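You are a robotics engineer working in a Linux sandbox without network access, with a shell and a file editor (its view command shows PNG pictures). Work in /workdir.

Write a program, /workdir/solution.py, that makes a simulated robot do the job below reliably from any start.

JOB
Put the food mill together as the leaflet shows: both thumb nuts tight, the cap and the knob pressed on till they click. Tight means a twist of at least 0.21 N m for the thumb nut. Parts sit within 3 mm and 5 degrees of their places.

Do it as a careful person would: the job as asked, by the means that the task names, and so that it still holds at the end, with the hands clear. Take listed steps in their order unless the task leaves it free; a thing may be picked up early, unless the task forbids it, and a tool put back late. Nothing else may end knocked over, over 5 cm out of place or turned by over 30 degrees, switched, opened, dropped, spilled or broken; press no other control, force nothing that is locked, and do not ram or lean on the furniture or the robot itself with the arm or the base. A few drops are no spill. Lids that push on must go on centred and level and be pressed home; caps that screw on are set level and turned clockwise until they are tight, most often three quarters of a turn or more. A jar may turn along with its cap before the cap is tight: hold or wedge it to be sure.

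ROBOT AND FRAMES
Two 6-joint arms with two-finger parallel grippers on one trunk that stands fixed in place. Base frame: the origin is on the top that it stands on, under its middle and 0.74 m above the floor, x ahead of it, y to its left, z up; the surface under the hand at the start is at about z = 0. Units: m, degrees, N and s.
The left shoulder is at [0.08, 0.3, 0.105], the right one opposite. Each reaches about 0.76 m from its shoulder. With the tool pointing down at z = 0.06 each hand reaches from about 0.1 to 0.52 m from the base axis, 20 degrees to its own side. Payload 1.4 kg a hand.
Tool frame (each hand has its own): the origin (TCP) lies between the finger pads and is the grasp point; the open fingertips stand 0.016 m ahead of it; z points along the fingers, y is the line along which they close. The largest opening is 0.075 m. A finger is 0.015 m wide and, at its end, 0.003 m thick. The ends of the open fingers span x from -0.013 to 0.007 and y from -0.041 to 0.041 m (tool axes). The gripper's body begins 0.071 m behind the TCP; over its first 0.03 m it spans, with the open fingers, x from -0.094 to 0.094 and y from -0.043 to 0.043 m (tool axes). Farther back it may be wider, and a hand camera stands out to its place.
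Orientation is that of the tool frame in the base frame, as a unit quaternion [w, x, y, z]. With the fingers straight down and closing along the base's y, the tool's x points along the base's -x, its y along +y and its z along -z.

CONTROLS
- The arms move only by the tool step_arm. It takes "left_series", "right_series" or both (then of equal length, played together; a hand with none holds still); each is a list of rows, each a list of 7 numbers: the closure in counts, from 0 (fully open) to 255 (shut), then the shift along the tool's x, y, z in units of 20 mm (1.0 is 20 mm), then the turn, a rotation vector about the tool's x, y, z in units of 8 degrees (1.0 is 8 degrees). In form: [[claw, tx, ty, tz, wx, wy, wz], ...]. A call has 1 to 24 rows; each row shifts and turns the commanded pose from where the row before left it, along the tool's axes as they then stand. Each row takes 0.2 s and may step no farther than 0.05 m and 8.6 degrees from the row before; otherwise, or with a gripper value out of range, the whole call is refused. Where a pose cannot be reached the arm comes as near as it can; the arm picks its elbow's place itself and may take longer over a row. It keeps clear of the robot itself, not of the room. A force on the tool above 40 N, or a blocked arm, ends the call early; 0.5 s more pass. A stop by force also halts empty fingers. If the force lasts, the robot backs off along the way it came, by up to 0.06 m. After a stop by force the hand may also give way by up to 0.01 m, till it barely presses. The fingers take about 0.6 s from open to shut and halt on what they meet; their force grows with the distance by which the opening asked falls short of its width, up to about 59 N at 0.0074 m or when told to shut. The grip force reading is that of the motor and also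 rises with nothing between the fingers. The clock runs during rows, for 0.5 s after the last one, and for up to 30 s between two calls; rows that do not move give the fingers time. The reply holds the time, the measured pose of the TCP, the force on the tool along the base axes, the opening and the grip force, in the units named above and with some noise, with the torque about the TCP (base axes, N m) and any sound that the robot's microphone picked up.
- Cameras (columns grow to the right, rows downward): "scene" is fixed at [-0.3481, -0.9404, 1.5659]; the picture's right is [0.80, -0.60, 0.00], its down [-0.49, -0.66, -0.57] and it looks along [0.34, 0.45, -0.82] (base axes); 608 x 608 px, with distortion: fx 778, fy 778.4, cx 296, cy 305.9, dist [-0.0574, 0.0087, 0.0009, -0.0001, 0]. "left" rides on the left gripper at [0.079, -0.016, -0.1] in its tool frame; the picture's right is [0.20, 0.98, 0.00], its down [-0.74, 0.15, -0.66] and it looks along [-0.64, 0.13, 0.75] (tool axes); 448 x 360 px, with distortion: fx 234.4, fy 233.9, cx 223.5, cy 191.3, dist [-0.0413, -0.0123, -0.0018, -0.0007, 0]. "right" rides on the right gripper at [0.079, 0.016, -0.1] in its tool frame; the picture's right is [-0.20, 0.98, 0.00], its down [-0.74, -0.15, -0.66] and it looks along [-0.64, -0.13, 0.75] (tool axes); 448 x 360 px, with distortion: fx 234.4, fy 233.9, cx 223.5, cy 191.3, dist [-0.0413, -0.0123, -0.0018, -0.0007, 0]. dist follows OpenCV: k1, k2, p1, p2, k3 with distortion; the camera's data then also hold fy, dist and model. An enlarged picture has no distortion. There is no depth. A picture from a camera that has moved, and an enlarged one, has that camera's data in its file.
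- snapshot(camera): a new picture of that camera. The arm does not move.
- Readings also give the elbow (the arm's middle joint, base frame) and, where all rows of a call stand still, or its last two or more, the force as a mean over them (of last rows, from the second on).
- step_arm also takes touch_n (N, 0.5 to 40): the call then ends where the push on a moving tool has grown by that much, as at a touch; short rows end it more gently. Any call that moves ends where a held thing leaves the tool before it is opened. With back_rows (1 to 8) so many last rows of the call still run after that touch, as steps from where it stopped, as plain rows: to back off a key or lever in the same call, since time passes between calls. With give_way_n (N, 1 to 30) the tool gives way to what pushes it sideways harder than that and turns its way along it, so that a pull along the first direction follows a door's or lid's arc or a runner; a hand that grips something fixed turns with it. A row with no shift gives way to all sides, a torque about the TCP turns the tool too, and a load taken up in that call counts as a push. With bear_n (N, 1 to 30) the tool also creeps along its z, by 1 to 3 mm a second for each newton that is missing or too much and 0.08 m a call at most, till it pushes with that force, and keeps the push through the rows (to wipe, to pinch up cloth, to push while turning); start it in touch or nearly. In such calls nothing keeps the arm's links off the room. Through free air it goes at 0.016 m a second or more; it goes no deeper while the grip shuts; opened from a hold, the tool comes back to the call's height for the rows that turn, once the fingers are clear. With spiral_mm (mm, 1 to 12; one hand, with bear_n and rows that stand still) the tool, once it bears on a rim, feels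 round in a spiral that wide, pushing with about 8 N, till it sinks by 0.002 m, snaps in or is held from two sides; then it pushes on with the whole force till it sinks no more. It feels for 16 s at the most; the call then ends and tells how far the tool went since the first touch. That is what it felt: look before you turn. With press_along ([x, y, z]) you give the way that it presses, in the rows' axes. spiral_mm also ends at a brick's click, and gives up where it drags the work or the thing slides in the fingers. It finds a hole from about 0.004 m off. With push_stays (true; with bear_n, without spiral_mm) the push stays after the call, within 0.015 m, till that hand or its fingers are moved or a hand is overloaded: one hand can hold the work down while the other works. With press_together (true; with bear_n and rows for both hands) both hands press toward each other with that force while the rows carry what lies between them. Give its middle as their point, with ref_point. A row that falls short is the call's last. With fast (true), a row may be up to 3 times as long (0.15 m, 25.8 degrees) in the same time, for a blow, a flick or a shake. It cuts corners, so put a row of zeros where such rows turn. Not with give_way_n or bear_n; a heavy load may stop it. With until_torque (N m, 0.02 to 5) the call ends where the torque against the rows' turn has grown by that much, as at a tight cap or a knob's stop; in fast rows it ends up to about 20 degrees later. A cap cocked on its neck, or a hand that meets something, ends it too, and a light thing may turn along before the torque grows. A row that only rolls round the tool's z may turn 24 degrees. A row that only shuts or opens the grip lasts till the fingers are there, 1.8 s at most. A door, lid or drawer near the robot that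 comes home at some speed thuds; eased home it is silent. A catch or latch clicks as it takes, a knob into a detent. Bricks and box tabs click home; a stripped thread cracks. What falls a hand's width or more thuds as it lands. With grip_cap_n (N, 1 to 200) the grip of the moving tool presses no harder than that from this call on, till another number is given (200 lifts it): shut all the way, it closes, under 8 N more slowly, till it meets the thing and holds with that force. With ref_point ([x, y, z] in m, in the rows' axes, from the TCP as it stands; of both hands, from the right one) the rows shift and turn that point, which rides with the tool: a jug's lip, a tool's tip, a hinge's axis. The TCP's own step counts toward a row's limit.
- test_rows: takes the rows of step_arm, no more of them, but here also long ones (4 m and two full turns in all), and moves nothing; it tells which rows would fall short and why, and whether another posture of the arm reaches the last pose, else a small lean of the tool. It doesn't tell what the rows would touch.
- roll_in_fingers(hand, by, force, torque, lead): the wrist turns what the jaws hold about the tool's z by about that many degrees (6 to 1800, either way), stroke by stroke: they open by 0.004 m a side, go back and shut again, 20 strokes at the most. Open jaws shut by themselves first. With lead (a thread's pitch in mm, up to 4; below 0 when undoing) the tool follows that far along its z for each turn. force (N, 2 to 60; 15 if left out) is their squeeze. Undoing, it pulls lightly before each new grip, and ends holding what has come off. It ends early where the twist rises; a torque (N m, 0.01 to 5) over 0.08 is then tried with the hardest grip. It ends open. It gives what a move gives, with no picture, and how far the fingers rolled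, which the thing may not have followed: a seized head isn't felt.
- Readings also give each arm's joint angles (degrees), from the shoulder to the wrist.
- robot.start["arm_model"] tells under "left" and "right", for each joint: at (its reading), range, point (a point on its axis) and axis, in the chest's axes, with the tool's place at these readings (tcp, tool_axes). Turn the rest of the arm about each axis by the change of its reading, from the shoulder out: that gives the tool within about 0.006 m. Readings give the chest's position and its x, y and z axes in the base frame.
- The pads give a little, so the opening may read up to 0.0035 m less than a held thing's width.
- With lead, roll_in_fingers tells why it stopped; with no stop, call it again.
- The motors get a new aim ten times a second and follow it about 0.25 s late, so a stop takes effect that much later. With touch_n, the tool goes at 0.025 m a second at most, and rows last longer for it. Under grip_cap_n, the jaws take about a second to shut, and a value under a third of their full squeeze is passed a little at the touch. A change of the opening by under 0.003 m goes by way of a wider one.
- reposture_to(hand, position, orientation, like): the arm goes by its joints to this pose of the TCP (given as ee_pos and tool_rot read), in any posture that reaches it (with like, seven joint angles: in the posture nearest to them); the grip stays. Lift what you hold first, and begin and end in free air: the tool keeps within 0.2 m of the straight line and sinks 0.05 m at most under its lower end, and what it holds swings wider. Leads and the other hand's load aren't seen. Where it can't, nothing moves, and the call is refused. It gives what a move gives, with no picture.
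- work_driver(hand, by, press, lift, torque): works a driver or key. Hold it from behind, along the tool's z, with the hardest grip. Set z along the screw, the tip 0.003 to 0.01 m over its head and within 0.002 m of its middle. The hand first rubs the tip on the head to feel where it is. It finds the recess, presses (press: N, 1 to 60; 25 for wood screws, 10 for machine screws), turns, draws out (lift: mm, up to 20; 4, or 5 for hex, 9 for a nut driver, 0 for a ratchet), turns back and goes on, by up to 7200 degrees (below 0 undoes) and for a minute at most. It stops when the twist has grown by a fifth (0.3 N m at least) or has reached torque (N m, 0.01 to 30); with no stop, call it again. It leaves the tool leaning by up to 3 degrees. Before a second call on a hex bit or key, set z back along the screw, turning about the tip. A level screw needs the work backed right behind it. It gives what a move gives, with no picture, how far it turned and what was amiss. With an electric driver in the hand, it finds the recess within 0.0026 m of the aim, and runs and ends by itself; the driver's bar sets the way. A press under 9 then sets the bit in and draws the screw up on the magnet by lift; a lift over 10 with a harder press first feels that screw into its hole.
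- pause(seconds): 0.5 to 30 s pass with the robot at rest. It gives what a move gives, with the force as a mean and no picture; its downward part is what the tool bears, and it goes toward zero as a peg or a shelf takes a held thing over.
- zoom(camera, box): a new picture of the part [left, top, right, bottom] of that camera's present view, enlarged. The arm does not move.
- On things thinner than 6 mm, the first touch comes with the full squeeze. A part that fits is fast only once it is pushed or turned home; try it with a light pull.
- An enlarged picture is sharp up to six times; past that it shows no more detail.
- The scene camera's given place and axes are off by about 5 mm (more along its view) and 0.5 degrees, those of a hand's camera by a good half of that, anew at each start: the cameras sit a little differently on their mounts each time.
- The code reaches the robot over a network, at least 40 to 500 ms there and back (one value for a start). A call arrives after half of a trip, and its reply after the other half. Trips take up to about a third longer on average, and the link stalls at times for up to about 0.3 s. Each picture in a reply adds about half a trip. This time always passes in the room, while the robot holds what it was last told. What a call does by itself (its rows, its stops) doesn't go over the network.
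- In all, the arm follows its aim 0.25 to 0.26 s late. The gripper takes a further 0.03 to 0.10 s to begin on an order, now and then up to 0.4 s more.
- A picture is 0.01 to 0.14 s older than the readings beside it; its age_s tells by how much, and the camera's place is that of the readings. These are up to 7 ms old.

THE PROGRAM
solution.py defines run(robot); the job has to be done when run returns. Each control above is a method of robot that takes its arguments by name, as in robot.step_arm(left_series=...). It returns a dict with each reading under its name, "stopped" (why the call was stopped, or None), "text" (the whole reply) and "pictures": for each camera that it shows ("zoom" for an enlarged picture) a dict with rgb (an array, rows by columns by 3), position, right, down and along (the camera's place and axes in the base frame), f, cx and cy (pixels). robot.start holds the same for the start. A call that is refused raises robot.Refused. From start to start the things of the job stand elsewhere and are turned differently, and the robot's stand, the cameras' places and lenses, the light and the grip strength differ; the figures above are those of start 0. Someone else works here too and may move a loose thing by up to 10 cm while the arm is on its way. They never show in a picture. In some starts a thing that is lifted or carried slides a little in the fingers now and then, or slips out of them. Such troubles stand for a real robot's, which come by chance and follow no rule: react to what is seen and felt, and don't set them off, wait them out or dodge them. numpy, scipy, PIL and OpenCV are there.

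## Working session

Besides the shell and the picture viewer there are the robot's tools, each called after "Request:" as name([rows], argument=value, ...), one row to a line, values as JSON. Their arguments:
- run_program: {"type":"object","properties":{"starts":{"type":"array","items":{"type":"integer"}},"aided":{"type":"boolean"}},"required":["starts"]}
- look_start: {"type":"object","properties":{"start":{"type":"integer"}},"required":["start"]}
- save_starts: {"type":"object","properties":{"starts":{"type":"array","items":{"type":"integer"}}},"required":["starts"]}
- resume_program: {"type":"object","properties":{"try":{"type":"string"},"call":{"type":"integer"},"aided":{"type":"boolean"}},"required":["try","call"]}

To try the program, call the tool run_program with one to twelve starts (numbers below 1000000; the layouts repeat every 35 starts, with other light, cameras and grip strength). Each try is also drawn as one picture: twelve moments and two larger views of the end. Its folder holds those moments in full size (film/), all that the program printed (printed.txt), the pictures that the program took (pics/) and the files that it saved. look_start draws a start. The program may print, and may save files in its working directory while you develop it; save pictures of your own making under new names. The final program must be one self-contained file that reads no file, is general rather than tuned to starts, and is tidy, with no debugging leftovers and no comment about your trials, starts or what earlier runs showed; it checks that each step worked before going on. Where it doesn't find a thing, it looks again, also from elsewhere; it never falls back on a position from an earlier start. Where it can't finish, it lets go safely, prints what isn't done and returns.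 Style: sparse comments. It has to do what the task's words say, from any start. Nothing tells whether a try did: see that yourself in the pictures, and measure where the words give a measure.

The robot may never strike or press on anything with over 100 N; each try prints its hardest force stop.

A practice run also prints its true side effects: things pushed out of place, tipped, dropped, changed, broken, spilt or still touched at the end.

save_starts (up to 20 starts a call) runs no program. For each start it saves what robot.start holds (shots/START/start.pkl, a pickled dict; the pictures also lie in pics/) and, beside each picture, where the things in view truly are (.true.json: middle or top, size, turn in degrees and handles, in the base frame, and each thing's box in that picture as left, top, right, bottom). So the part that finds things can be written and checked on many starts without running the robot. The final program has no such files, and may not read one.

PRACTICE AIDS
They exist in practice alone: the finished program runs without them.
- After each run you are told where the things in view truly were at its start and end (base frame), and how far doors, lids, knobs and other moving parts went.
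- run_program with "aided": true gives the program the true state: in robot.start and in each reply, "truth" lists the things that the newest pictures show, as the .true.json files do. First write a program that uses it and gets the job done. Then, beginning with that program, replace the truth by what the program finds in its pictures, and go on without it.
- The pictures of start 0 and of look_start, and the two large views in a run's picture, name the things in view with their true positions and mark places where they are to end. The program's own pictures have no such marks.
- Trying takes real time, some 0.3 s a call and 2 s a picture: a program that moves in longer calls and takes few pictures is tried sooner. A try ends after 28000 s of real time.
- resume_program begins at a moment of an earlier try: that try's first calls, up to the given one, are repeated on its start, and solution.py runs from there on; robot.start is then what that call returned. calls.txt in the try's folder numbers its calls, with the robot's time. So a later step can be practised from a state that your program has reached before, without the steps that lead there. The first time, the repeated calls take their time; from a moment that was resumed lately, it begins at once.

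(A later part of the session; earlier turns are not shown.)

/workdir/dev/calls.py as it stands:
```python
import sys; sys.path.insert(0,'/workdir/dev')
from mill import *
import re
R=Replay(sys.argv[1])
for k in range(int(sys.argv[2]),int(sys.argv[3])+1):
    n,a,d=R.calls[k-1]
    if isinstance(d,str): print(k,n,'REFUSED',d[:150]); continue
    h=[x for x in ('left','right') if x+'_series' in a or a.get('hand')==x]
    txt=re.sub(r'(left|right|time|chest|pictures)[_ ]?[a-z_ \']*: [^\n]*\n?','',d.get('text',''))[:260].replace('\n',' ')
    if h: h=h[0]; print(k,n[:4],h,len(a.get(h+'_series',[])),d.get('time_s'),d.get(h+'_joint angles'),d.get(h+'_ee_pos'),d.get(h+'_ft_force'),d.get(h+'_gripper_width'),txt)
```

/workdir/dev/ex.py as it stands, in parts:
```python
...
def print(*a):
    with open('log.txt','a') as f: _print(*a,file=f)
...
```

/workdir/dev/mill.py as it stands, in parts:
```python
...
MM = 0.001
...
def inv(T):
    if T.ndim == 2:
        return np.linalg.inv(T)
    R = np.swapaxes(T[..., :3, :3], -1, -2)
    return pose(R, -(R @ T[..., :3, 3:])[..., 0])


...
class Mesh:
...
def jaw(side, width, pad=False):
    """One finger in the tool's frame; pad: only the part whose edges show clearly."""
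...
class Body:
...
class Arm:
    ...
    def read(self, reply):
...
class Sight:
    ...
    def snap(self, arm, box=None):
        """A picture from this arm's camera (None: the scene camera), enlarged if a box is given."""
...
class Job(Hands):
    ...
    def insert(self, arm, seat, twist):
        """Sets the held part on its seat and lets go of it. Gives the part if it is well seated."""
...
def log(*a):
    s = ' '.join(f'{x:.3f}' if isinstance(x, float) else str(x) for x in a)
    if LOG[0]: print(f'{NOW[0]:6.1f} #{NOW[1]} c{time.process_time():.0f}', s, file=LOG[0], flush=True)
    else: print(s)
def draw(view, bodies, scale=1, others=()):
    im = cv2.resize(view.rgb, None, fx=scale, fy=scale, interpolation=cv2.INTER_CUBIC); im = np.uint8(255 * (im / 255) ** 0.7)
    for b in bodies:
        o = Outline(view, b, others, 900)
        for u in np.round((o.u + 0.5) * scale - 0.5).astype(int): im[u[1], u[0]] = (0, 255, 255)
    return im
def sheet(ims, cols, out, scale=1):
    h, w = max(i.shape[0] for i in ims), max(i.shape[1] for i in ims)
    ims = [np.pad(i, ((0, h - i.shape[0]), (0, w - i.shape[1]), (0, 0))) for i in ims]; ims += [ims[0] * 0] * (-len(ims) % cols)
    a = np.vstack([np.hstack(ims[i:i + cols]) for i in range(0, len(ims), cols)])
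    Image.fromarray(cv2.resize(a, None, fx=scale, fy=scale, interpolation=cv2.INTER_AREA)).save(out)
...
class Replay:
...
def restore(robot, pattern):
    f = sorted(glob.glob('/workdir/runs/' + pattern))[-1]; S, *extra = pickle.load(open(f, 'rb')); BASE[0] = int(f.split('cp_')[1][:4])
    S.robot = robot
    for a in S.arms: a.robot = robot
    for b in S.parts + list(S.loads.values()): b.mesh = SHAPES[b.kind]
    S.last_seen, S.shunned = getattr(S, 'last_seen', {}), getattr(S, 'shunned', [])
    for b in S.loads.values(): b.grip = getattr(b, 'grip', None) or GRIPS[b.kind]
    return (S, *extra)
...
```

```bash
cd /workdir; grep -h " lens \| cal " runs/024_start30/log.txt | cut -c1-210; echo; grep -h "pregrasp\|at grasp\|gripped\|in hand" runs/024_start30/log.txt | cut -d' ' -f2- | cut -c1-120 | python -c "
import sys,re
for l in sys.stdin: print(re.sub(r'(\d\.\d)\d+',r'\1',re.sub(r' +',' ',l)).rstrip())" | head -70; python dev/calls.py 024_start30 744 780 | cut -c1-170
```

```text
  33.8 #20 c2 lens left [3.989 2.035 2.119] 0.433
  58.6 #34 c3 lens right [ 3.901 -1.796  1.543] 0.436
  63.6 #36 c4 cal (40, 28) [-1.1  1.6  0.  -0.9 -0.5 -1.  -1.   3.2  2. ] [ 0.7 -0.2 -0.8  3.1  2.4  2.   1.1 -2.7 11.3] [ 0.259 -0.265 -0.   ] -90.387 0.433
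  63.6 #36 c4 cal (20, 14) [-1.1  2.4  0.2 -1.3 -0.7 -0.5 -0.9  3.1  3.9] [ 0.8 -0.1 -0.7  3.   2.3  2.   0.7 -3.4 11.2] [ 0.259 -0.266 -0.001] -90.276 0.453
  63.6 #36 c4 cal (7, 4) [-0.6  0.6  0.4 -1.  -0.4  0.7  1.   1.4 -2.1] [ 1.1 -0.2 -1.1  3.1  2.4  2.2 -0.7 -2.2  6.8] [ 0.258 -0.266 -0.001] -90.167 0.560
 167.1 #91 c7 cal (16, 10) [-0.4  0.3  1.1 -0.7  0.4  0.7  0.8  1.7  1.5] [ 0.7  0.6 -1.2  3.3  2.1  1.6 -1.  -2.2  7.3] [ 0.255 -0.264 -0.001] -89.986 0.414
 167.1 #91 c7 cal (7, 5) [-0.2  0.4  0.9 -0.7  0.5  1.   0.2  2.8  0.5] [ 0.5  0.3 -2.1  3.8  2.   1.6 -0.2 -3.2  4.4] [ 0.256 -0.264 -0.001] -90.181 0.502
 167.1 #91 c8 cal (4, 3) [-0.1  0.2  1.1 -0.8  0.4  0.9  0.6  3.7 -0.1] [ 0.3 -0.1 -0.9  2.9  1.8  1.4 -1.2 -3.9  4.8] [ 0.257 -0.264 -0.001] -90.102 0.455

203.3 #101 c30 pregrasp tube 0.7 [ 0.8 -4.0 0.0] [-0.5]
208.2 #104 c30 at grasp [ 0.1 0.2 -0.0] [-1.7 1.6 0. ]
209.4 #105 c30 gripped 20.5 [ 0.1 0.2 -0.5]
213.4 #108 c30 in hand tube 0.8 moved [ 1.6 -0.4 0.3] [-0.0 -0.4 -0.1] [-0.2]
283.6 #151 c34 pregrasp tube 0.1 [1.8 0.3 0.0] [0.8]
296.6 #160 c35 pregrasp tube 0.7 [0.7 2.4 0.0] [1.3]
303.5 #164 c35 at grasp [-0.0 0.5 -0.8] [-0.5 0.1 -0.4]
304.7 #165 c35 gripped 20.9 [-0.1 0.0 -0.5]
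308.6 #168 c35 in hand tube 0.5 moved [-4.9 1.7 -2.4] [-0.6 6.3 0.1] [-3.8]
388.7 #221 c37 pregrasp bowl 0.6 [ 1.2 -4.9 0.0] [1.0]
393.6 #224 c37 at grasp [-0.7 0.5 0.7] [0. 0.2 1. ]
394.9 #225 c37 gripped 2.8 [1.0 1.6 1.3]
398.8 #228 c37 in hand bowl 0.6 moved [-1.0 0.3 -0.6] [ 0.4 -0.1 -0.4] [-2.6]
457.2 #268 c40 pregrasp hopper 0.1 [ 5.2 -1.6 0.0] [3.6]
524.9 #308 c43 pregrasp hopper 0.5 [ 2.0 -1.5 0.0] [-0.0]
531.9 #313 c43 at grasp [0.3 0.8 1.5 ] [-1.5 -3. -0.4]
533.2 #314 c43 gripped 2.0 [1.6 0.2 2.4]
537.1 #317 c44 in hand hopper 0.7 moved [1.0 2.2 1.1] [ 0.0 2.4 -0.3 ] [-0.1]
595.5 #367 c47 pregrasp sieve 0.7 [-2.4 0.2 -0.0] [-1.1]
601.5 #371 c47 at grasp [ 0.0 -0.0 1.1] [1.6 0.6 4.7]
602.7 #372 c47 gripped 11.2 [-0.3 0.2 0.9]
606.4 #375 c48 in hand sieve 0.8 moved [ 0.8 1.4 -1.2] [-0.6 -0.0 -0.4] [-0.0]
663.6 #412 c51 pregrasp paddle 0.0 [-0.5 1.4 0.0] [2.4]
757.0 #459 c56 pregrasp paddle 0.3 [ 6.5 -3.5 0.0] [-4.3]
762.3 #463 c56 at grasp [-0.3 -0.7 0.5] [-1.1 2.9 0.7]
763.5 #464 c56 gripped 12.1 [-0.2 -0.9 0.5]
767.5 #467 c56 in hand paddle 0.7 moved [3.7 1.0 5.3] [-0.7 0.1 1.1] [-0.6]
828.5 #510 c61 pregrasp bush 0.7 [ 0.2 3.3 -0.0] [0.4]
834.4 #514 c61 at grasp [-2.0 0.4 3.9] [-2.2 2.1 6.8]
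849.6 #525 c62 pregrasp bush 0.7 [2.1 6.8 0.0] [3.5]
855.4 #529 c62 at grasp [-0.3 0.1 4.4] [ 0.4 -1.4 12.1]
871.5 #540 c64 pregrasp bush 0.7 [-5.8 -4.2 0.0] [-0.1]
878.3 #545 c64 at grasp [-0.4 1.6 4.4] [-0.6 3.3 8.9]
893.5 #556 c65 pregrasp bush 0.6 [-3.8 2.5 -0. ] [1.9]
899.4 #560 c65 at grasp [-0.0 0.0 3.7] [-1.1 -0.3 9.6]
900.6 #561 c65 gripped 22.8 [ 0.7 -4.3 3.3]
904.4 #564 c65 in hand bush 0.9 moved [-0.0 0.5 -0.3] [-0.5 -1.8 0.1 ] [0.0]
968.0 #602 c68 pregrasp bridge 0.8 [2.1 1.9 0.0 ] [-4.4]
971.6 #604 c68 at grasp [-0.3 -0.1 -0.9] [-1.1 -0.8 1.4]
972.9 #605 c68 gripped 27.6 [ 0.1 0.3 -0.9]
976.6 #608 c68 in hand bridge 0.9 moved [ 0.3 1.7 -2.6] [ 0.5 0.3 -0.6 ] [-0.7]
#678 c74 pregrasp nut 0.2 [5.6 4.4 0.0] [5.1]
#688 c77 pregrasp nut 0.7 [ 1.9 -2.5 0.0] [-1.0]
#693 c77 at grasp [-2.0 -1.0 6.7] [-12.3 -3.8 15.4]
#705 c78 pregrasp nut 0.7 [1.1 1.3 0.0] [0.2]
#709 c78 at grasp [-1.3 -0.9 3.2] [-9.3 3.4 10.5]
#710 c78 gripped 29.1 [0.0 5.3 4.0]
#713 c78 in hand nut 0.8 moved [-0.1 0.8 -0.7] [-0.1 3.9 1.7] [-0.1]
745 step right 10 1201.3 [36.0, 2.5, 0.0, 95.4, 80.8, 87.7, -2.2] [0.2547, -0.1524, 0.1533] [1.1, 1.7, 2.0] 0.0498 
746 step right 2 1202.3 [36.0, 2.5, 0.0, 95.4, 80.8, 87.7, -2.2] [0.2547, -0.1524, 0.1533] [1.7, 2.5, 2.8] 0.0498 
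747 repo right 0 1203.2 [36.0, 2.5, 0.0, 95.4, 80.8, 87.7, -2.2] [0.2547, -0.1525, 0.1533] [1.8, 1.9, 2.2] 0.0498 
748 step right 11 1206.1 [45.7, -11.5, 0.0, 108.2, 83.0, 86.1, -112.2] [0.2456, -0.1519, 0.1525] [-1.1, 1.3, 1.0] 0.0499 
749 step right 6 1207.9 [45.7, -11.6, 0.0, 108.3, 82.9, 86.2, -112.3] [0.2457, -0.1521, 0.1525] [-1.1, 0.6, 0.8] 0.0499 
750 step right 6 1209.8 [45.6, -11.6, 0.0, 108.3, 82.9, 86.2, -112.3] [0.2459, -0.1522, 0.1524] [-3.3, -0.3, -1.1] 0.0499 
751 step right 6 1211.6 [45.6, -11.5, 0.0, 108.2, 82.9, 86.2, -112.3] [0.2461, -0.1522, 0.1523] [-5.5, 0.0, -1.8] 0.0501 
752 step right 2 1215.1 [45.9, -11.4, 0.0, 108.2, 82.9, 84.1, -112.4] [0.241, -0.1466, 0.1511] [-3.2, 1.7, 0.2] 0.0221 
753 step right 2 1216.3 [45.9, -11.4, 0.0, 108.2, 82.8, 86.2, -112.6] [0.2459, -0.1506, 0.152] [-2.8, 0.5, -1.8] 0.0502 
754 step right 9 1218.8 [46.4, -14.6, 0.0, 101.1, 87.1, 87.2, -112.1] [0.2477, -0.15, 0.1966] [0.9, -0.4, -1.4] 0.0502 
756 step right 2 1220.2 [46.4, -14.6, 0.0, 101.1, 87.1, 87.2, -112.1] [0.2477, -0.15, 0.1968] [0.5, -0.4, -1.4] 0.0502 
757 step right 22 1225.3 [35.9, 0.4, 0.0, 86.0, 86.9, 88.4, -2.6] [0.2584, -0.1528, 0.2004] [-2.5, -0.6, -1.6] 0.0502 
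759 step right 16 1229.5 [33.2, 2.7, 0.0, 95.3, 80.9, 87.9, 10.0] [0.2572, -0.1548, 0.1535] [1.5, 1.4, 2.9] 0.0502 
760 step right 2 1230.6 [33.2, 2.7, 0.0, 95.3, 80.9, 87.9, 10.0] [0.2572, -0.1548, 0.1535] [1.4, 1.1, 3.0] 0.0502 
761 repo right 0 1231.5 [33.2, 2.7, 0.0, 95.3, 80.9, 87.9, 10.0] [0.2572, -0.1548, 0.1535] [1.6, 1.2, 3.4] 0.0502 
762 step right 10 1234.1 [46.1, -6.3, 0.0, 104.0, 80.7, 87.7, -82.1] [0.2549, -0.151, 0.1522] [2.0, 1.6, 2.2] 0.0502 
763 step right 2 1236.0 [46.4, -6.4, 0.0, 104.1, 80.5, 86.4, -82.1] [0.2516, -0.1468, 0.1512] [0.2, 1.9, 1.1] 0.0368 
764 step right 2 1237.2 [46.4, -6.4, 0.0, 104.1, 80.4, 87.0, -82.1] [0.2528, -0.1475, 0.1518] [0.9, 1.0, 0.4] 0.0496 
765 step right 9 1239.7 [46.9, -7.7, 0.0, 95.0, 87.1, 87.9, -81.6] [0.254, -0.1474, 0.1968] [1.0, -0.4, -0.2] 0.0496 
767 step right 2 1241.1 [46.9, -7.7, 0.0, 94.9, 87.1, 87.9, -81.6] [0.254, -0.1473, 0.1969] [0.7, -0.2, -0.9] 0.0496 
768 step right 18 1245.4 [36.1, 0.3, 0.0, 86.2, 87.0, 88.5, -2.6] [0.2575, -0.1532, 0.1999] [-1.3, 0.0, -2.5] 0.0496 
770 step right 24 1251.3 [31.1, 1.7, 0.0, 96.2, 80.5, 88.0, 23.3] [0.2577, -0.1535, 0.1541] [2.9, 1.7, 1.6] 0.0496 
771 step right 2 1252.4 [31.1, 1.7, 0.0, 96.2, 80.5, 88.0, 23.3] [0.2577, -0.1535, 0.1541] [1.9, 1.4, 2.9] 0.0496 
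772 repo right 0 1253.2 [31.1, 1.7, 0.0, 96.2, 80.5, 88.0, 23.3] [0.2577, -0.1535, 0.1541] [1.7, 2.0, 2.5] 0.0496 
773 step right 9 1255.7 [44.1, -1.6, 0.0, 99.8, 80.5, 88.0, -54.2] [0.2557, -0.1521, 0.1514] [1.7, 0.4, 1.3] 0.0496 
774 step right 2 1258.2 [44.3, -1.8, 0.0, 100.0, 80.4, 87.9, -54.0] [0.2544, -0.1518, 0.1517] [1.1, -1.1, -0.7] 0.0293 
775 step right 14 1259.5 [42.6, 0.7, 0.0, 97.7, 80.8, 88.0, -41.0] [0.2557, -0.1514, 0.151] [-1.1, -0.2, -0.3] 0.0294 stopped in row 4 (right hand): the torque grew by th
776 step right 2 1260.8 [42.5, 0.6, 0.0, 97.7, 80.7, 88.3, -40.2] [0.2558, -0.1524, 0.1511] [0.9, 1.0, 1.2] 0.0506 
777 repo right 0 1261.6 [42.7, 0.6, 0.0, 97.7, 80.8, 88.2, -40.4] [0.2553, -0.1516, 0.151] [0.8, -0.1, 1.2] 0.0506 
778 step right 7 1263.7 [35.9, 2.7, 0.0, 95.4, 80.1, 88.5, -2.5] [0.2586, -0.1533, 0.1524] [-0.1, 1.6, 0.4] 0.0506 
779 step right 2 1265.0 [35.8, 2.7, 0.0, 95.4, 78.2, 88.1, -2.3] [0.265, -0.1477, 0.1511] [-0.9, -0.4, 0.8] 0.0247 
780 step right 2 1266.2 [35.8, 2.7, 0.0, 95.4, 78.5, 88.1, -2.3] [0.264, -0.1486, 0.1511] [-1.4, -0.4, -2.1] 0.0499 
```

```bash
cd /workdir; cat src/80_grips.py; cat dev/calls.py
```

```text
# ---------------------------------------------------------------- ways to hold the parts

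class Grip:
    """A family of grasps (tool poses in the part's frame). Lengths are given in mm and angles in degrees.

    steep: the largest pitch at which the part can be set on its seat. hinge: the part's axis to tip it about.
    """

    def __init__(self, kind, width, opening, frames, pitches, aheads, steep=90, hinge=1, askew=False):
        self.kind, self.width, self.opening, self.hinge, self.askew = kind, width * MM, opening * MM, hinge, askew
        self.narrow = self.width + (7 + 3 * askew) * MM       # the least opening that goes round the part
        pitch, ahead = (np.tile(a.ravel(), len(frames)) for a in np.meshgrid(pitches, aheads))
        grasps = np.repeat(frames, len(pitch) // len(frames), 0) @ DOWN @ turn(1, pitch * DEG) @ rise(-ahead * MM)
        grasps = grasps @ shift([4 * MM * askew, 0, 0])
        hand, near = gripper(opening, 1).dots(6 * MM), cKDTree(SHAPES[kind].dots(3 * MM))
        free = near.query(move(grasps, hand), distance_upper_bound=0.01)[0].min(1) > 2 * MM
        self.grasps, pitch = grasps[free], abs(pitch[free])
        self.costs = np.minimum(pitch, 180 - pitch) / 40 + (ahead[free] - min(aheads)) / 8 + 8 * askew * abs(self.grasps[:, 2, 1])
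        self.seat_costs = np.where(pitch <= steep, 2 * pitch / steep, np.inf)

    def holds(self, width):
        return max(self.width - 5 * MM, 1.1 * MM) < width < self.width + (3.5 + 7 * self.askew) * MM

    def only(self, chosen):
        few = copy.copy(self)
        few.grasps = self.grasps[chosen]
        return few


def axial(*heights):
    return rise(np.multiply(heights, MM))


def on_rim(radius, height, slope, bearings):
    at = shift([0, radius * MM, height * MM]) @ turn(0, -slope * DEG)
    return each(turn(2, bearings), each(at, HALVES) @ shift([-3 * MM, 0, 0]))


def along(xs, height, rolls=(0,)):
    return each(shift([[x * MM, 0, height * MM] for x in xs]), each(turn(0, np.multiply(rolls, DEG)), HALVES))


def askew(height):
    return axial(height) @ turn(0, np.array([-25, -13, 0, 13, 25]) * DEG)


def reversible(turns, length):
    return np.vstack([turns, each(rise(length * MM) @ turn(0, np.pi), turns)])


ROUND, HALVES, QUARTERS = (turn(2, degrees(0, 360, step)) for step in (15, 180, 90))
ALL_WAYS = np.r_[-180:180:7.5]
UNROUND = {'hopper': HALVES, 'paddle': HALVES, 'bridge': reversible(HALVES, 10), 'crank': ROUND[:1]}
SYMMETRIES = {**dict.fromkeys(SHAPES, ROUND), 'tube': reversible(ROUND, 95), 'bush': reversible(ROUND, 27), **UNROUND}
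GRIPS = {kind: Grip(kind, *rest) for kind, *rest in [
    ('tube', 21.7, 38, axial(62, 76), np.r_[-90:91:7.5], [4]),
    ('bowl', 4, 26, on_rim(65.3, 36.5, 21.5, 0), np.r_[-40:41:8], [8]),
    ('hopper', 2.5, 26, on_rim(74.2, 50.2, 32.5, degrees(-52, 53, 13)), np.r_[-40:41:8], [8]),
    ('sieve', 12.2, 28, axial(11), np.r_[-45:46:7.5], [9.5, 12]),
    ('paddle', 12.8, 28, each(axial(50), ROUND[:12]), np.r_[-75:76:7.5], [4]),
    ('bush', 23.8, 38, axial(15), np.r_[-90:91:7.5], [4, 7, 10]),
    ('bridge', 27.7, 44, along([0, -25, 25], 5), np.r_[-35:36:5], [5, 8, 13]),
    ('nut', 29.8, 44, axial(11), np.r_[ALL_WAYS, -4, 4, -11, 11], [7, 9.5, 12], 11),
    ('crank', 24.2, 38, along([28], 5.5), np.r_[-35:36:5], [6, 9, 12.5]),
    ('knob', 29.8, 44, axial(27), ALL_WAYS, [4, 8], 53),
    ('cap', 21.8, 36, axial(8), ALL_WAYS, [8, 10, 12.5], 53)]}
# Grips that only serve to set a part down again: out of a tight spot, or right side up.
MAKESHIFTS = [
    Grip('bush', 23.8, 42, askew(15), ALL_WAYS, [8, 13, 18], askew=True),
    Grip('nut', 29.8, 44, askew(11), ALL_WAYS, [11, 14], askew=True),
    Grip('knob', 29.8, 46, askew(27), ALL_WAYS, [8, 13], askew=True),
    Grip('cap', 21.8, 37, askew(9), ALL_WAYS, [12, 14.5], askew=True),
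    Grip('sieve', 2.7, 20, shift([37 * MM, 0, 1.35 * MM]) @ turn(1, np.pi / 2) @ QUARTERS[1::2], np.r_[-45:46:9], [7]),
    Grip('paddle', 12.8, 28, each(axial(50), ROUND[:12]), [-90, -82, 82, 90], [4]),
    Grip('bridge', 27.7, 44, along([-95, -70, 70, 95], 5), np.r_[-35:36:7], [5, 8, 13]),
    Grip('bridge', 10, 28, along([-70, -25, 25, 70], 5, [-90, 90]), np.r_[-30:31:10], [6], hinge=0),
    Grip('crank', 10.9, 28, along([28], 5.5, [-90, 90]), np.r_[-30:31:10], [7], hinge=0),
    Grip('crank', 24.2, 38, along([28], 5.5, [180]), np.r_[-40:41:10], [7, 11], hinge=0)]
# From how far tipped a part that is let go falls onto its base (degrees).
RIGHTING = dict(tube=0, bowl=0, hopper=0, sieve=60, paddle=45, bush=20, bridge=52, nut=20, crank=50, knob=15, cap=24)


def equivalents(part):
    T = part.T
    if part.kind not in UNROUND and abs(T[2, 2]) < 0.99:
        T = T @ turn(2, np.arctan2(T[2, 1], T[2, 0]))
    return each(T, SYMMETRIES[part.kind])


def rate(space, grip, poses, travel=0.012, most_lean=6, wary=None):
    """Per pose of a part and grasp: how awkward it is to hold it there and raise it; inf where that cannot be done."""
    arm, bridge = space.arm, grip.kind == 'bridge'
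    tools, pivots = each(poses, grip.grasps), np.repeat(poses, len(grip.grasps), 0)
    q, costs, k = np.zeros((len(tools), 6)), np.zeros(len(tools)), np.flatnonzero(tools[:, 2, 2] < -0.4)
    q[k] = arm.solve(tools[k])
    k = k[arm.leeway(q[k]) > 1]
    gaps = space.from_robot(q[k], grip.opening)
    costs[k] = 60 * np.maximum(0.04 - gaps, 0) + 400 * np.maximum(0.012 - gaps, 0)
    k, hand = k[gaps > MM], arm.hand(grip.opening).dots(9 * MM)
    k = k[space.over(tools[k], arm.hand(grip.narrow).dots(9 * MM), 2 * MM) > MM]
    for stop, most, weight in ((rise(travel + 3 * MM) @ tools, most_lean, 0.5), (tools @ rise(-0.02), 12, 0),
                               (tools @ rise(-0.045), 20, 0)):
        about = pivots[k, :3, 3] + travel * UP if weight else stop[k, :3, 3]
        there, leans = arm.lean(stop[k], about, most, pivots[k, :3, 0] if weight and bridge else None)
        ok = np.isfinite(leans)
        ok[ok] = space.clear(there[ok], 2 * MM, grip.narrow, under=MM)
        k = k[ok]
        costs[k] += weight * leans[ok] + 2 / (2 + arm.leeway(there[ok]))
    costs[k] += 8 / (2 + arm.leeway(q[k])) + abs(q[k, 4:]) @ [0.8, 0.3]
    costs[k] += 25 * np.maximum(norm(tools[k, :2, 3] - arm.base[:2], axis=1) - 0.45, 0)
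    for margin, penalty in ((2, 2.5), (4, 1.2), (6, 0.6), (10, 0.3)):
        costs[k] += penalty * (space.over(tools[k], hand, margin * MM) < MM)
    if wary:
        costs[k] += 100 * np.maximum(-wary.over(tools[k], hand, 4 * MM), 0)
    out = np.full(len(tools), np.inf)
    out[k] = costs[k]
    return out.reshape(len(poses), -1)
import sys; sys.path.insert(0,'/workdir/dev')
from mill import *
import re
R=Replay(sys.argv[1])
for k in range(int(sys.argv[2]),int(sys.argv[3])+1):
    n,a,d=R.calls[k-1]
    if isinstance(d,str): print(k,n,'REFUSED',d[:150]); continue
    h=[x for x in ('left','right') if x+'_series' in a or a.get('hand')==x]
    txt=re.sub(r'(left|right|time|chest|pictures)[_ ]?[a-z_ \']*: [^\n]*\n?','',d.get('text',''))[:260].replace('\n',' ')
    if h: h=h[0]; print(k,n[:4],h,len(a.get(h+'_series',[])),d.get('time_s'),d.get(h+'_joint angles'),d.get(h+'_ee_pos'),d.get(h+'_ft_force'),d.get(h+'_gripper_width'),txt)
```

```bash
cd /workdir; for d in runs/024_start* runs/022_start*; do echo -n "${d#runs/} "; python - $d <<'E'
import sys,re
L=open(sys.argv[1]+'/log.txt').read().splitlines()
f=lambda s:re.sub(r' +',' ',re.sub(r'(\d\.\d)\d+',r'\1',s))
le=[l.split(' lens ')[1] for l in L if ' lens ' in l]
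c=[l for l in L if ' cal ' in l][-1]
print(' '.join(f(x[x.index('['):x.index(']')+1])+x[-6:-1] for x in le), f(c[c.index('['):]).split('[ 0.2')[0].split('[0.2')[0][:100], c[-5:])
E
done; ls runs/024_start30/fits | tr '\n' ' '
```

```text
024_start26 [ 4.8 -0.6 -0.1] 0.68 [-0.3 -1.2 4.3] 0.52 [-0.4 1.5 -1.2 -2.2 -2.4 -0.7 0.2 2.1 -2.4] [ 0.7 0.2 0.5 3.8 1.6 -2. -0.4 -2.4 0.6]  0.593
024_start27 [1.1 0.6 1.5] 0.39 [ 4.6 -0.8 3.2] 0.39 [ 0.5 1.3 0.5 0.6 1.6 -1.2 2.6 -1. -4.6] [ 0.6 -0. -2. -0.1 0. 1. -2.8 1.3 4.8]  0.525
024_start28 [ 3.0 -3.3 0.4] 0.66 [-3.5 -1.8 -0.9] 0.59 [-0.2 1. 0.9 0.2 0.4 1.5 -0.4 1.2 -3. ] [ 0. 0.2 0. -0.8 -0.1 2.3 0.3 -1.4 0.8]  0.617
024_start29 [-1.7 0.5 2.5] 0.53 [-0.9 3.7 4.7] 0.66 [-0. 0.3 0.9 -1.7 -0.7 -1.6 0.1 -0.6 -3.4] [-0.1 -0.2 0.2 -2.1 0.1 4.1 -0.8 0.6 2.1]  0.659
024_start30 [3.9 2.0 2.1] 0.43 [ 3.9 -1.7 1.5] 0.43 [-0.1 0.2 1.1 -0.8 0.4 0.9 0.6 3.7 -0.1] [ 0.3 -0.1 -0.9 2.9 1.8 1.4 -1.2 -3.9 4.8]  0.455
024_start31 [ 1.2 1.4 -0.7] 0.27 [-0.0 0.1 -1.0 ] 0.63 [-0.5 -0.1 -1.8 2. -2.1 1.7 -1.9 -0.8 2.1] [-0.2 0.3 -0.5 0.8 -0.9 -1.7 1.7 0.7 -0.1]  0.550
024_start32 [ 3.6 -1.7 1.9] 0.69 [ 0.0 -2.3 -3.1] 0.60 [-0.4 0.7 -0.7 -0.5 -1.2 0.9 -1.3 -0.1 -0.6] [-0.2 0.6 -0.8 1.9 -0.6 -3.9 0.7 -0. 0.2]  0.603
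024_start33 [1.6 0.2 0.1] 0.68 [ 0.6 3.0 -0.9] 0.46 [ 0.4 0.4 -1.1 1.4 -0.2 1.5 0. 1.4 -0.5] [-0.5 -0.3 0.1 5.1 -0.4 -6.4 -0.4 -1.4 4.9]  0.586
024_start34 [-0.6 0.9 -2.3] 0.58 [ 0.3 0.2 -0.7] 0.60 [ 0.6 0.2 -0.4 -1.3 1.8 0.8 0.5 -0.4 -1.7] [-0.2 0. -0.1 -0.8 -1.1 3.4 -0.7 0.2 2.2]  0.558
024_start37 [ 0.0 -0.1 -3.2] 0.67 [-1.5 -2.7 1.6] 0.61  0.540
024_start45 [ 2.6 4.8 -3.7] 0.66 [1.7 0.4 0.6] 0.63 [-0.4 0.3 -0.1 -0.4 -1.6 -1.8 0.3 2.1 -0.3] [ 0.7 0.3 -0.1 2.1 2.6 -4.4 -0.5 -2.2 1. ]  0.572
024_start51 [ 3.5 -1.8 5.1] 0.70 [0.6 5.1 0.6] 0.66 [-0.3 1.1 -0.3 -2.4 -0.9 -2.2 0.4 2.4 -2.2] [ 0.3 0.2 -0.1 1.1 0.6 1.1 -0.3 -2.2 0.3]  0.597
022_start10 [ 0.1 -2.6 0.6] 0.68 [6.3 1.9 0.5] 0.63 [-0.5 0.2 0.9 -1.3 -1.6 -1.9 0.6 2.2 -1.9] [ 0.6 0. -0.2 2.1 2.7 -4.5 -0.6 -1.9 2.6]  0.535
022_start12 [-0.4 -0.4 4.6] 0.56 [1.5 1.2 0.9] 0.62 [-0.6 0.3 0.9 -0.9 -2. -2.7 0.2 0.4 -1.1] [ 0.7 0.2 -0.7 1.2 2.3 -0.1 -0.5 -0.1 1.2]  0.667
022_start14 [ 2.4 -1.8 -0.6] 0.55 [ 0.1 -0.6 2.2] 0.54 [ 0.5 1.2 -0.8 0. 1.3 -2.7 0.7 1.8 0.8] [-0. 0.1 0.4 1.4 0. -4.5 -0.9 -2.1 0.4]  0.561
022_start16 [-0.3 3.2 1.5] 0.65 [ 1.5 -0.5 -2.1] 0.60 [-0.2 0.7 0.2 -2.6 -0.9 -2. -0.2 2.6 -3.3] [ 0.1 0.5 -1.4 1.7 1.1 0.9 -0.1 -2.8 0.7]  0.563
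022_start19 [ 0.4 -1.3 1.8] 0.65 [ 2.2 -1.6 -0.6] 0.64 [-0.6 0.9 1. -1.2 -2.2 5.2 -1.2 0.7 -0.6] [-0.3 0.1 -0.3 1.9 -2. 1.3 0.7 -0.5 0.7]  0.593
022_start2 [4.7 2.4 1.5] 0.46 [ 1.6 -0.2 1.9] 0.64 [ 0.4 0.3 -1.2 2.1 1.3 2. 1. 1. 2.7] [ 0.1 -0.1 1.2 3.1 0.2 2.3 -1. -1.1 1.4]  0.587
022_start55 [ 3.0 -4.0 3.9] 0.68 [ 3.5 -4.4 -1.1] 0.63 [-0.1 0.5 -0. -1.3 0. 0.7 -0. 1.5 -0.6]  0.566
022_start58 [ 1.7 -0.9 3.1] 0.66 [ 1.5 1.7 -1.4] 0.63 [-0.1 0.4 -0.4 -3.1 -0. 0.9 -0. -0.1 1. ] [-0.1 0.7 -1.7 2.2 -0.1 2.2 -0.4 -0. -0.1]  0.525
022_start7 [ 1.0 -0.3 -0.4 ] 0.68 [-1.3 0.0 1.4] 0.53 [ 0.1 0.1 0.2 -1.8 0.8 -0.5 -0.2 0.9 -1.1] [-0.1 0.5 -1.1 5.7 2.2 -0.6 0.1 -1. -0.6]  0.607
022_start81 [-0.8 -3.0 -0.9] 0.66 [-0.1 1.2 4.4] 0.51 [ 0. 0.5 0.6 3.8 -0.7 0.5 0.1 0.8 0.4] [-0. 0.2 -0.2 0.3 -1.4 -1.1 -0.1 -0.5 -1. ]  0.679
022_start85 [-2.4 -2.9 -1.5] 0.34 [-1.6 0.9 2.8] 0.54 [ 0.1 1.4 0.4 -0.9 0.7 -4.2 0.5 0.2 -8.3] [ 0.1 0.1 0.2 1.7 -0. -0.6 -0.7 -0.2 0.7]  0.588
022_start87 [ 1.3 -1.2 -1.7] 0.60 [ 0.8 0.6 -1.3 ] 0.53 [-0.2 0. 1.1 -0.8 -1.5 1.8 -0.7 2.5 -0.7] [-0.1 0. -0.7 0. 0.7 -0.3 0.6 -2.6 3.5]  0.531
0098_inspect_tube.jpg 0101_pregrasp_tube.jpg 0108_hand_tube.jpg 0114_measure_tube.jpg 0117_measure_tube.jpg 0132_measure_tube.jpg 0147_inspect_tube.jpg 0151_pregrasp_tube.jpg 0157_inspect_tube.jpg 0160_pregrasp_tube.jpg 0168_hand_tube.jpg 0177_measure_tube.jpg 0180_measure_tube.jpg 0186_measure_tube.jpg 0203_measure_tube.jpg 0208_measure_tube.jpg 0217_inspect_bowl.jpg 0221_pregrasp_bowl.jpg 0228_hand_bowl.jpg 0240_measure_bowl.jpg 0246_measure_bowl.jpg 0254_measure_bowl.jpg 0262_inspect_hopper.jpg 0268_pregrasp_hopper.jpg 0279_inspect_hopper.jpg 0305_inspect_hopper.jpg 0308_pregrasp_hopper.jpg 0317_hand_hopper.jpg 0329_measure_hopper.jpg 0336_measure_hopper.jpg 0356_measure_hopper.jpg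 0364_inspect_sieve.jpg 0367_pregrasp_sieve.jpg 0375_hand_sieve.jpg 0384_measure_sieve.jpg 0388_measure_sieve.jpg 0399_measure_sieve.jpg 0408_inspect_paddle.jpg 0412_pregrasp_paddle.jpg 0420_inspect_paddle.jpg 0455_inspect_paddle.jpg 0459_pregrasp_paddle.jpg 0467_hand_paddle.jpg 0478_measure_paddle.jpg 0484_measure_paddle.jpg 0497_measure_paddle.jpg 0507_inspect_bush.jpg 0510_pregrasp_bush.jpg 0522_inspect_bush.jpg 0525_pregrasp_bush.jpg 0537_inspect_bush.jpg 0540_pregrasp_bush.jpg 0553_inspect_bush.jpg 0556_pregrasp_bush.jpg 0564_hand_bush.jpg 0572_measure_bush.jpg 0576_measure_bush.jpg 0591_measure_bush.jpg 0599_inspect_bridge.jpg 0602_pregrasp_bridge.jpg 0608_hand_bridge.jpg 0620_measure_bridge.jpg 0626_measure_bridge.jpg 0663_measure_bridge.jpg 0673_inspect_nut.jpg 0678_pregrasp_nut.jpg 0684_inspect_nut.jpg 0688_pregrasp_nut.jpg 0701_inspect_nut.jpg 0705_pregrasp_nut.jpg 0713_hand_nut.jpg 0722_measure_nut.jpg 0726_measure_nut.jpg 0734_measure_nut.jpg 0738_measure_nut.jpg 0744_measure_nut.jpg 0758_measure_nut.jpg 0769_measure_nut.jpg 0785_measure_nut.jpg 
```

```bash
cd /workdir; python dev/stack.py '024_start30/fits/0744*' '024_start30/fits/0769*' '024_start30/fits/0151*' '024_start30/fits/0412*' '024_start30/fits/0540*' '024_start30/fits/0564*'; cat dev/stack.py; sed -n 90,140p dev/hooks.py
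```

```text
(1344, 2150)
import sys,glob
from PIL import Image
fs=[f for p in sys.argv[1:] for f in sorted(glob.glob('/workdir/runs/'+p))]
ims=[Image.open(f) for f in fs]; ims=[i if i.width<=1400 else i.resize((1400,i.height*1400//i.width),Image.LANCZOS) for i in ims]
o=Image.new('RGB',(max(i.width for i in ims),sum(i.height for i in ims)));y=0
for i in ims: o.paste(i,(0,y)); y+=i.height
o.save('/tmp/v.jpg',quality=92); print(o.size)
    return im
def keep_fit(views, bodies, others, name):
    if LOG[0] and views:
        os.makedirs('fits', exist_ok=True)
        sheet([draw(v, bodies, 1 if v.arm else 0.735, others) for v in views], 3, f'fits/{NOW[1]:04d}_{name}_{bodies[-1].kind}.jpg')
def checkpoint(S, name, *extra):
    if LOG[0]:
        hands = [a.hands for a in S.arms]
        for a in S.arms: a.hands = {}
        pools = S.pools; dump(S, f'cp_{NOW[1] + BASE[0]:04d}_{name}.pkl', *extra); S.pools = pools
        for a, h in zip(S.arms, hands): a.hands = h
BASE = [0]
def restore(robot, pattern):
    f = sorted(glob.glob('/workdir/runs/' + pattern))[-1]; S, *extra = pickle.load(open(f, 'rb')); BASE[0] = int(f.split('cp_')[1][:4])
    S.robot = robot
    for a in S.arms: a.robot = robot
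    for b in S.parts + list(S.loads.values()): b.mesh = SHAPES[b.kind]
    S.last_seen, S.shunned = getattr(S, 'last_seen', {}), getattr(S, 'shunned', [])
    for b in S.loads.values(): b.grip = getattr(b, 'grip', None) or GRIPS[b.kind]
    return (S, *extra)
TRUTH = {}
def note_truth(r):
    seen = {}
    for t in r.get('truth') or []:
        seen.setdefault(KINDS.get(t['name'], t['name']), []).append(t)
    TRUTH.update(seen)
def true(kind):
    return ' ; '.join(f"{kind} {np.array(t['centre'])*1000} yaw {t.get('yaw')} tilt {t.get('tilt')} z {t.get('foot_top_z')}" for t in TRUTH.get(kind, []))
def start_number(): return int(os.getcwd().split('start')[-1].split('_')[0])
def light(S):
    """Small copy of what changes."""
    b = lambda x: (x.kind, x.T.copy())
    return dict(arms=[{k: copy.deepcopy(getattr(a, k)) for k in ('reading', 'width', 'aim', 'claw', 'adrift', 'force', 'moment')} for a in S.arms], foot=S.foot.T.copy(), home=S.home,
                parts=[b(x) for x in S.parts], mounted=[S.parts.index(x) for x in S.mounted], loads={a.name: b(x) for a, x in S.loads.items()}, grips={a.name: [g.costs is x.grip.costs or (g.kind, g.width, g.opening, g.hinge) == (x.kind, x.grip.width, x.grip.opening, x.grip.hinge) for g in ALLGRIPS].index(True) for a, x in S.loads.items()}, last_seen=dict(S.last_seen), shunned=[(a.name, T) for a, T in S.shunned], squeeze=S.squeeze, origin=S.origin, rng=rng.bit_generator.state)
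def mark(S, name, *args):
    if MARKS[0]:
        code = lambda x: ('arm', x.name) if isinstance(x, Arm) else ('part', S.parts.index(x)) if isinstance(x, Body) and x in S.parts else ('body', x.kind, x.T.copy()) if isinstance(x, Body) else ('seat', len(S.mounted) - (x.kind == 'nut' and len(S.mounted) > 8 and S.mounted[-1].kind == 'nut' and np.allclose(x.place[0, 3], STEPS[len(S.mounted) - 1][2] * MM))) if isinstance(x, Seat) else ('raw', x)
        pickle.dump((NOW[1], name, light(S), [code(x) for x in args]), MARKS[0]); MARKS[0].flush()
def marks(run):
    f, out = open(f'/workdir/runs/{run}/marks.pkl', 'rb'), []
    while True:
        try: out.append(pickle.load(f))
        except Exception: return out
def goto(run, m, cache={}):
    """The job as it was at a mark, on a replay of the tape."""
    n, name, L, args = m
    cp = [f for f in sorted(glob.glob(f'/workdir/runs/{run}/cp_*')) if int(f.split('cp_')[1][:4]) <= n and '_step' in f][-1]
    if cp not in cache:
        R = cache.get(run) or Replay(run); cache.clear(); cache[run] = R; cache[cp] = restore(R, cp.split('runs/')[1])[0]
    S = cache[cp]; BASE[0] = 0; NOW[1] = n; arms = {a.name: a for a in S.arms}
    for a, d in zip(S.arms, L['arms']): a.__dict__.update(copy.deepcopy(d))
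```

View /tmp/v.jpg

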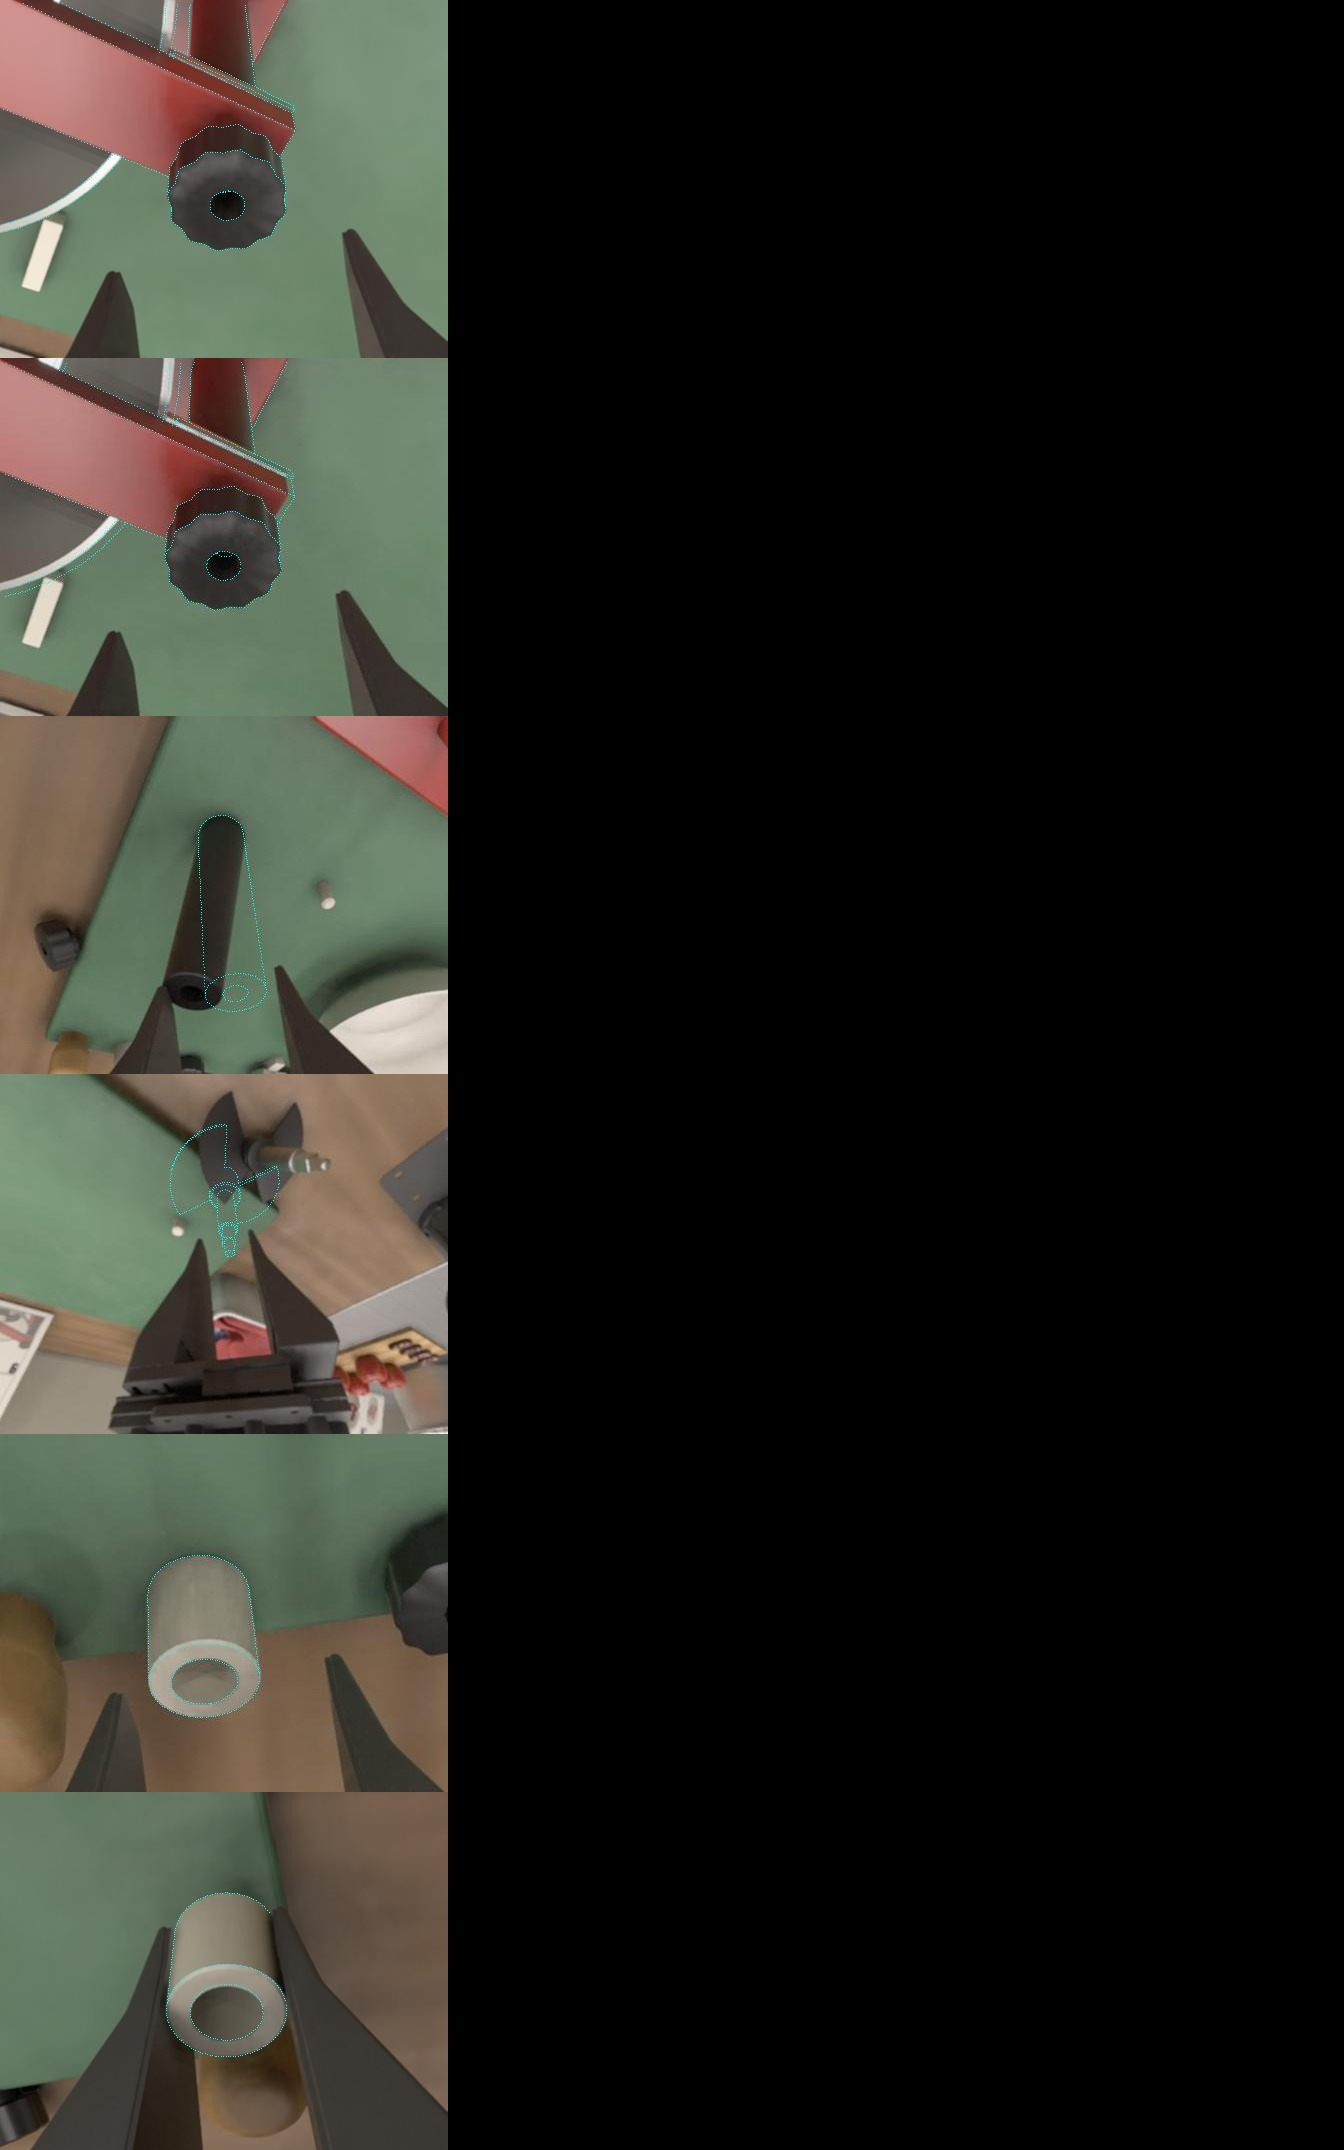

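```bash
cd /workdir; cat > /tmp/fing.py <<'E'
import sys; sys.path.insert(0,'/workdir/dev')
from mill import *
import mill
run=sys.argv[1]; R=Replay(run); S=restore(R,run+'/cp_*_step0.pkl')[0]; ims=[]
for k in map(int,sys.argv[2:]):
    n,a,d=R.calls[k-1]; NOW[1]=k-1; arm={x.name:x for x in S.arms}[a['camera']]; v=S.snap(arm,a.get('box'))
    w=v.width/MM; b=Body(Mesh(jaw(1,w),jaw(-1,w)),v.T@inv(arm.lens)); v.riders=[]; v.screens=[]
    ims.append(draw(v,[b],2)); print(k,n,w)
sheet(ims,2,'/tmp/v.jpg',0.8)
E
python - <<'E'
import sys; sys.path.insert(0,'/workdir/dev')
from mill import *
R=Replay('024_start30'); print([(k+1,c[0][0],c[1]['camera'][0]) for k,c in enumerate(R.calls) if c[0] in('snapshot','zoom')][:16])
E
python /tmp/fing.py 024_start30 26 412 744 564
```

```text
[(9, 's', 'l'), (11, 's', 'l'), (13, 's', 'l'), (15, 's', 'l'), (18, 's', 'l'), (20, 's', 'l'), (23, 's', 'r'), (25, 's', 'r'), (27, 's', 'r'), (29, 's', 'r'), (32, 's', 'r'), (34, 's', 'r'), (36, 's', 's'), (38, 's', 'l'), (42, 's', 'l'), (44, 's', 'l')]Traceback (most recent call last):
  File "/tmp/fing.py", line 6, in <module>
    n,a,d=R.calls[k-1]; NOW[1]=k-1; arm={x.name:x for x in S.arms}[a['camera']]; v=S.snap(arm,a.get('box'))
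                                                                   ~^^^^^^^^^^
KeyError: 'camera'
```

```bash
cd /workdir; python /tmp/fing.py 024_start30 27 412 744 564
```

```text
27 snapshot 74.8
412 snapshot 74.8
744 zoom 74.8
564 zoom 74.8
```

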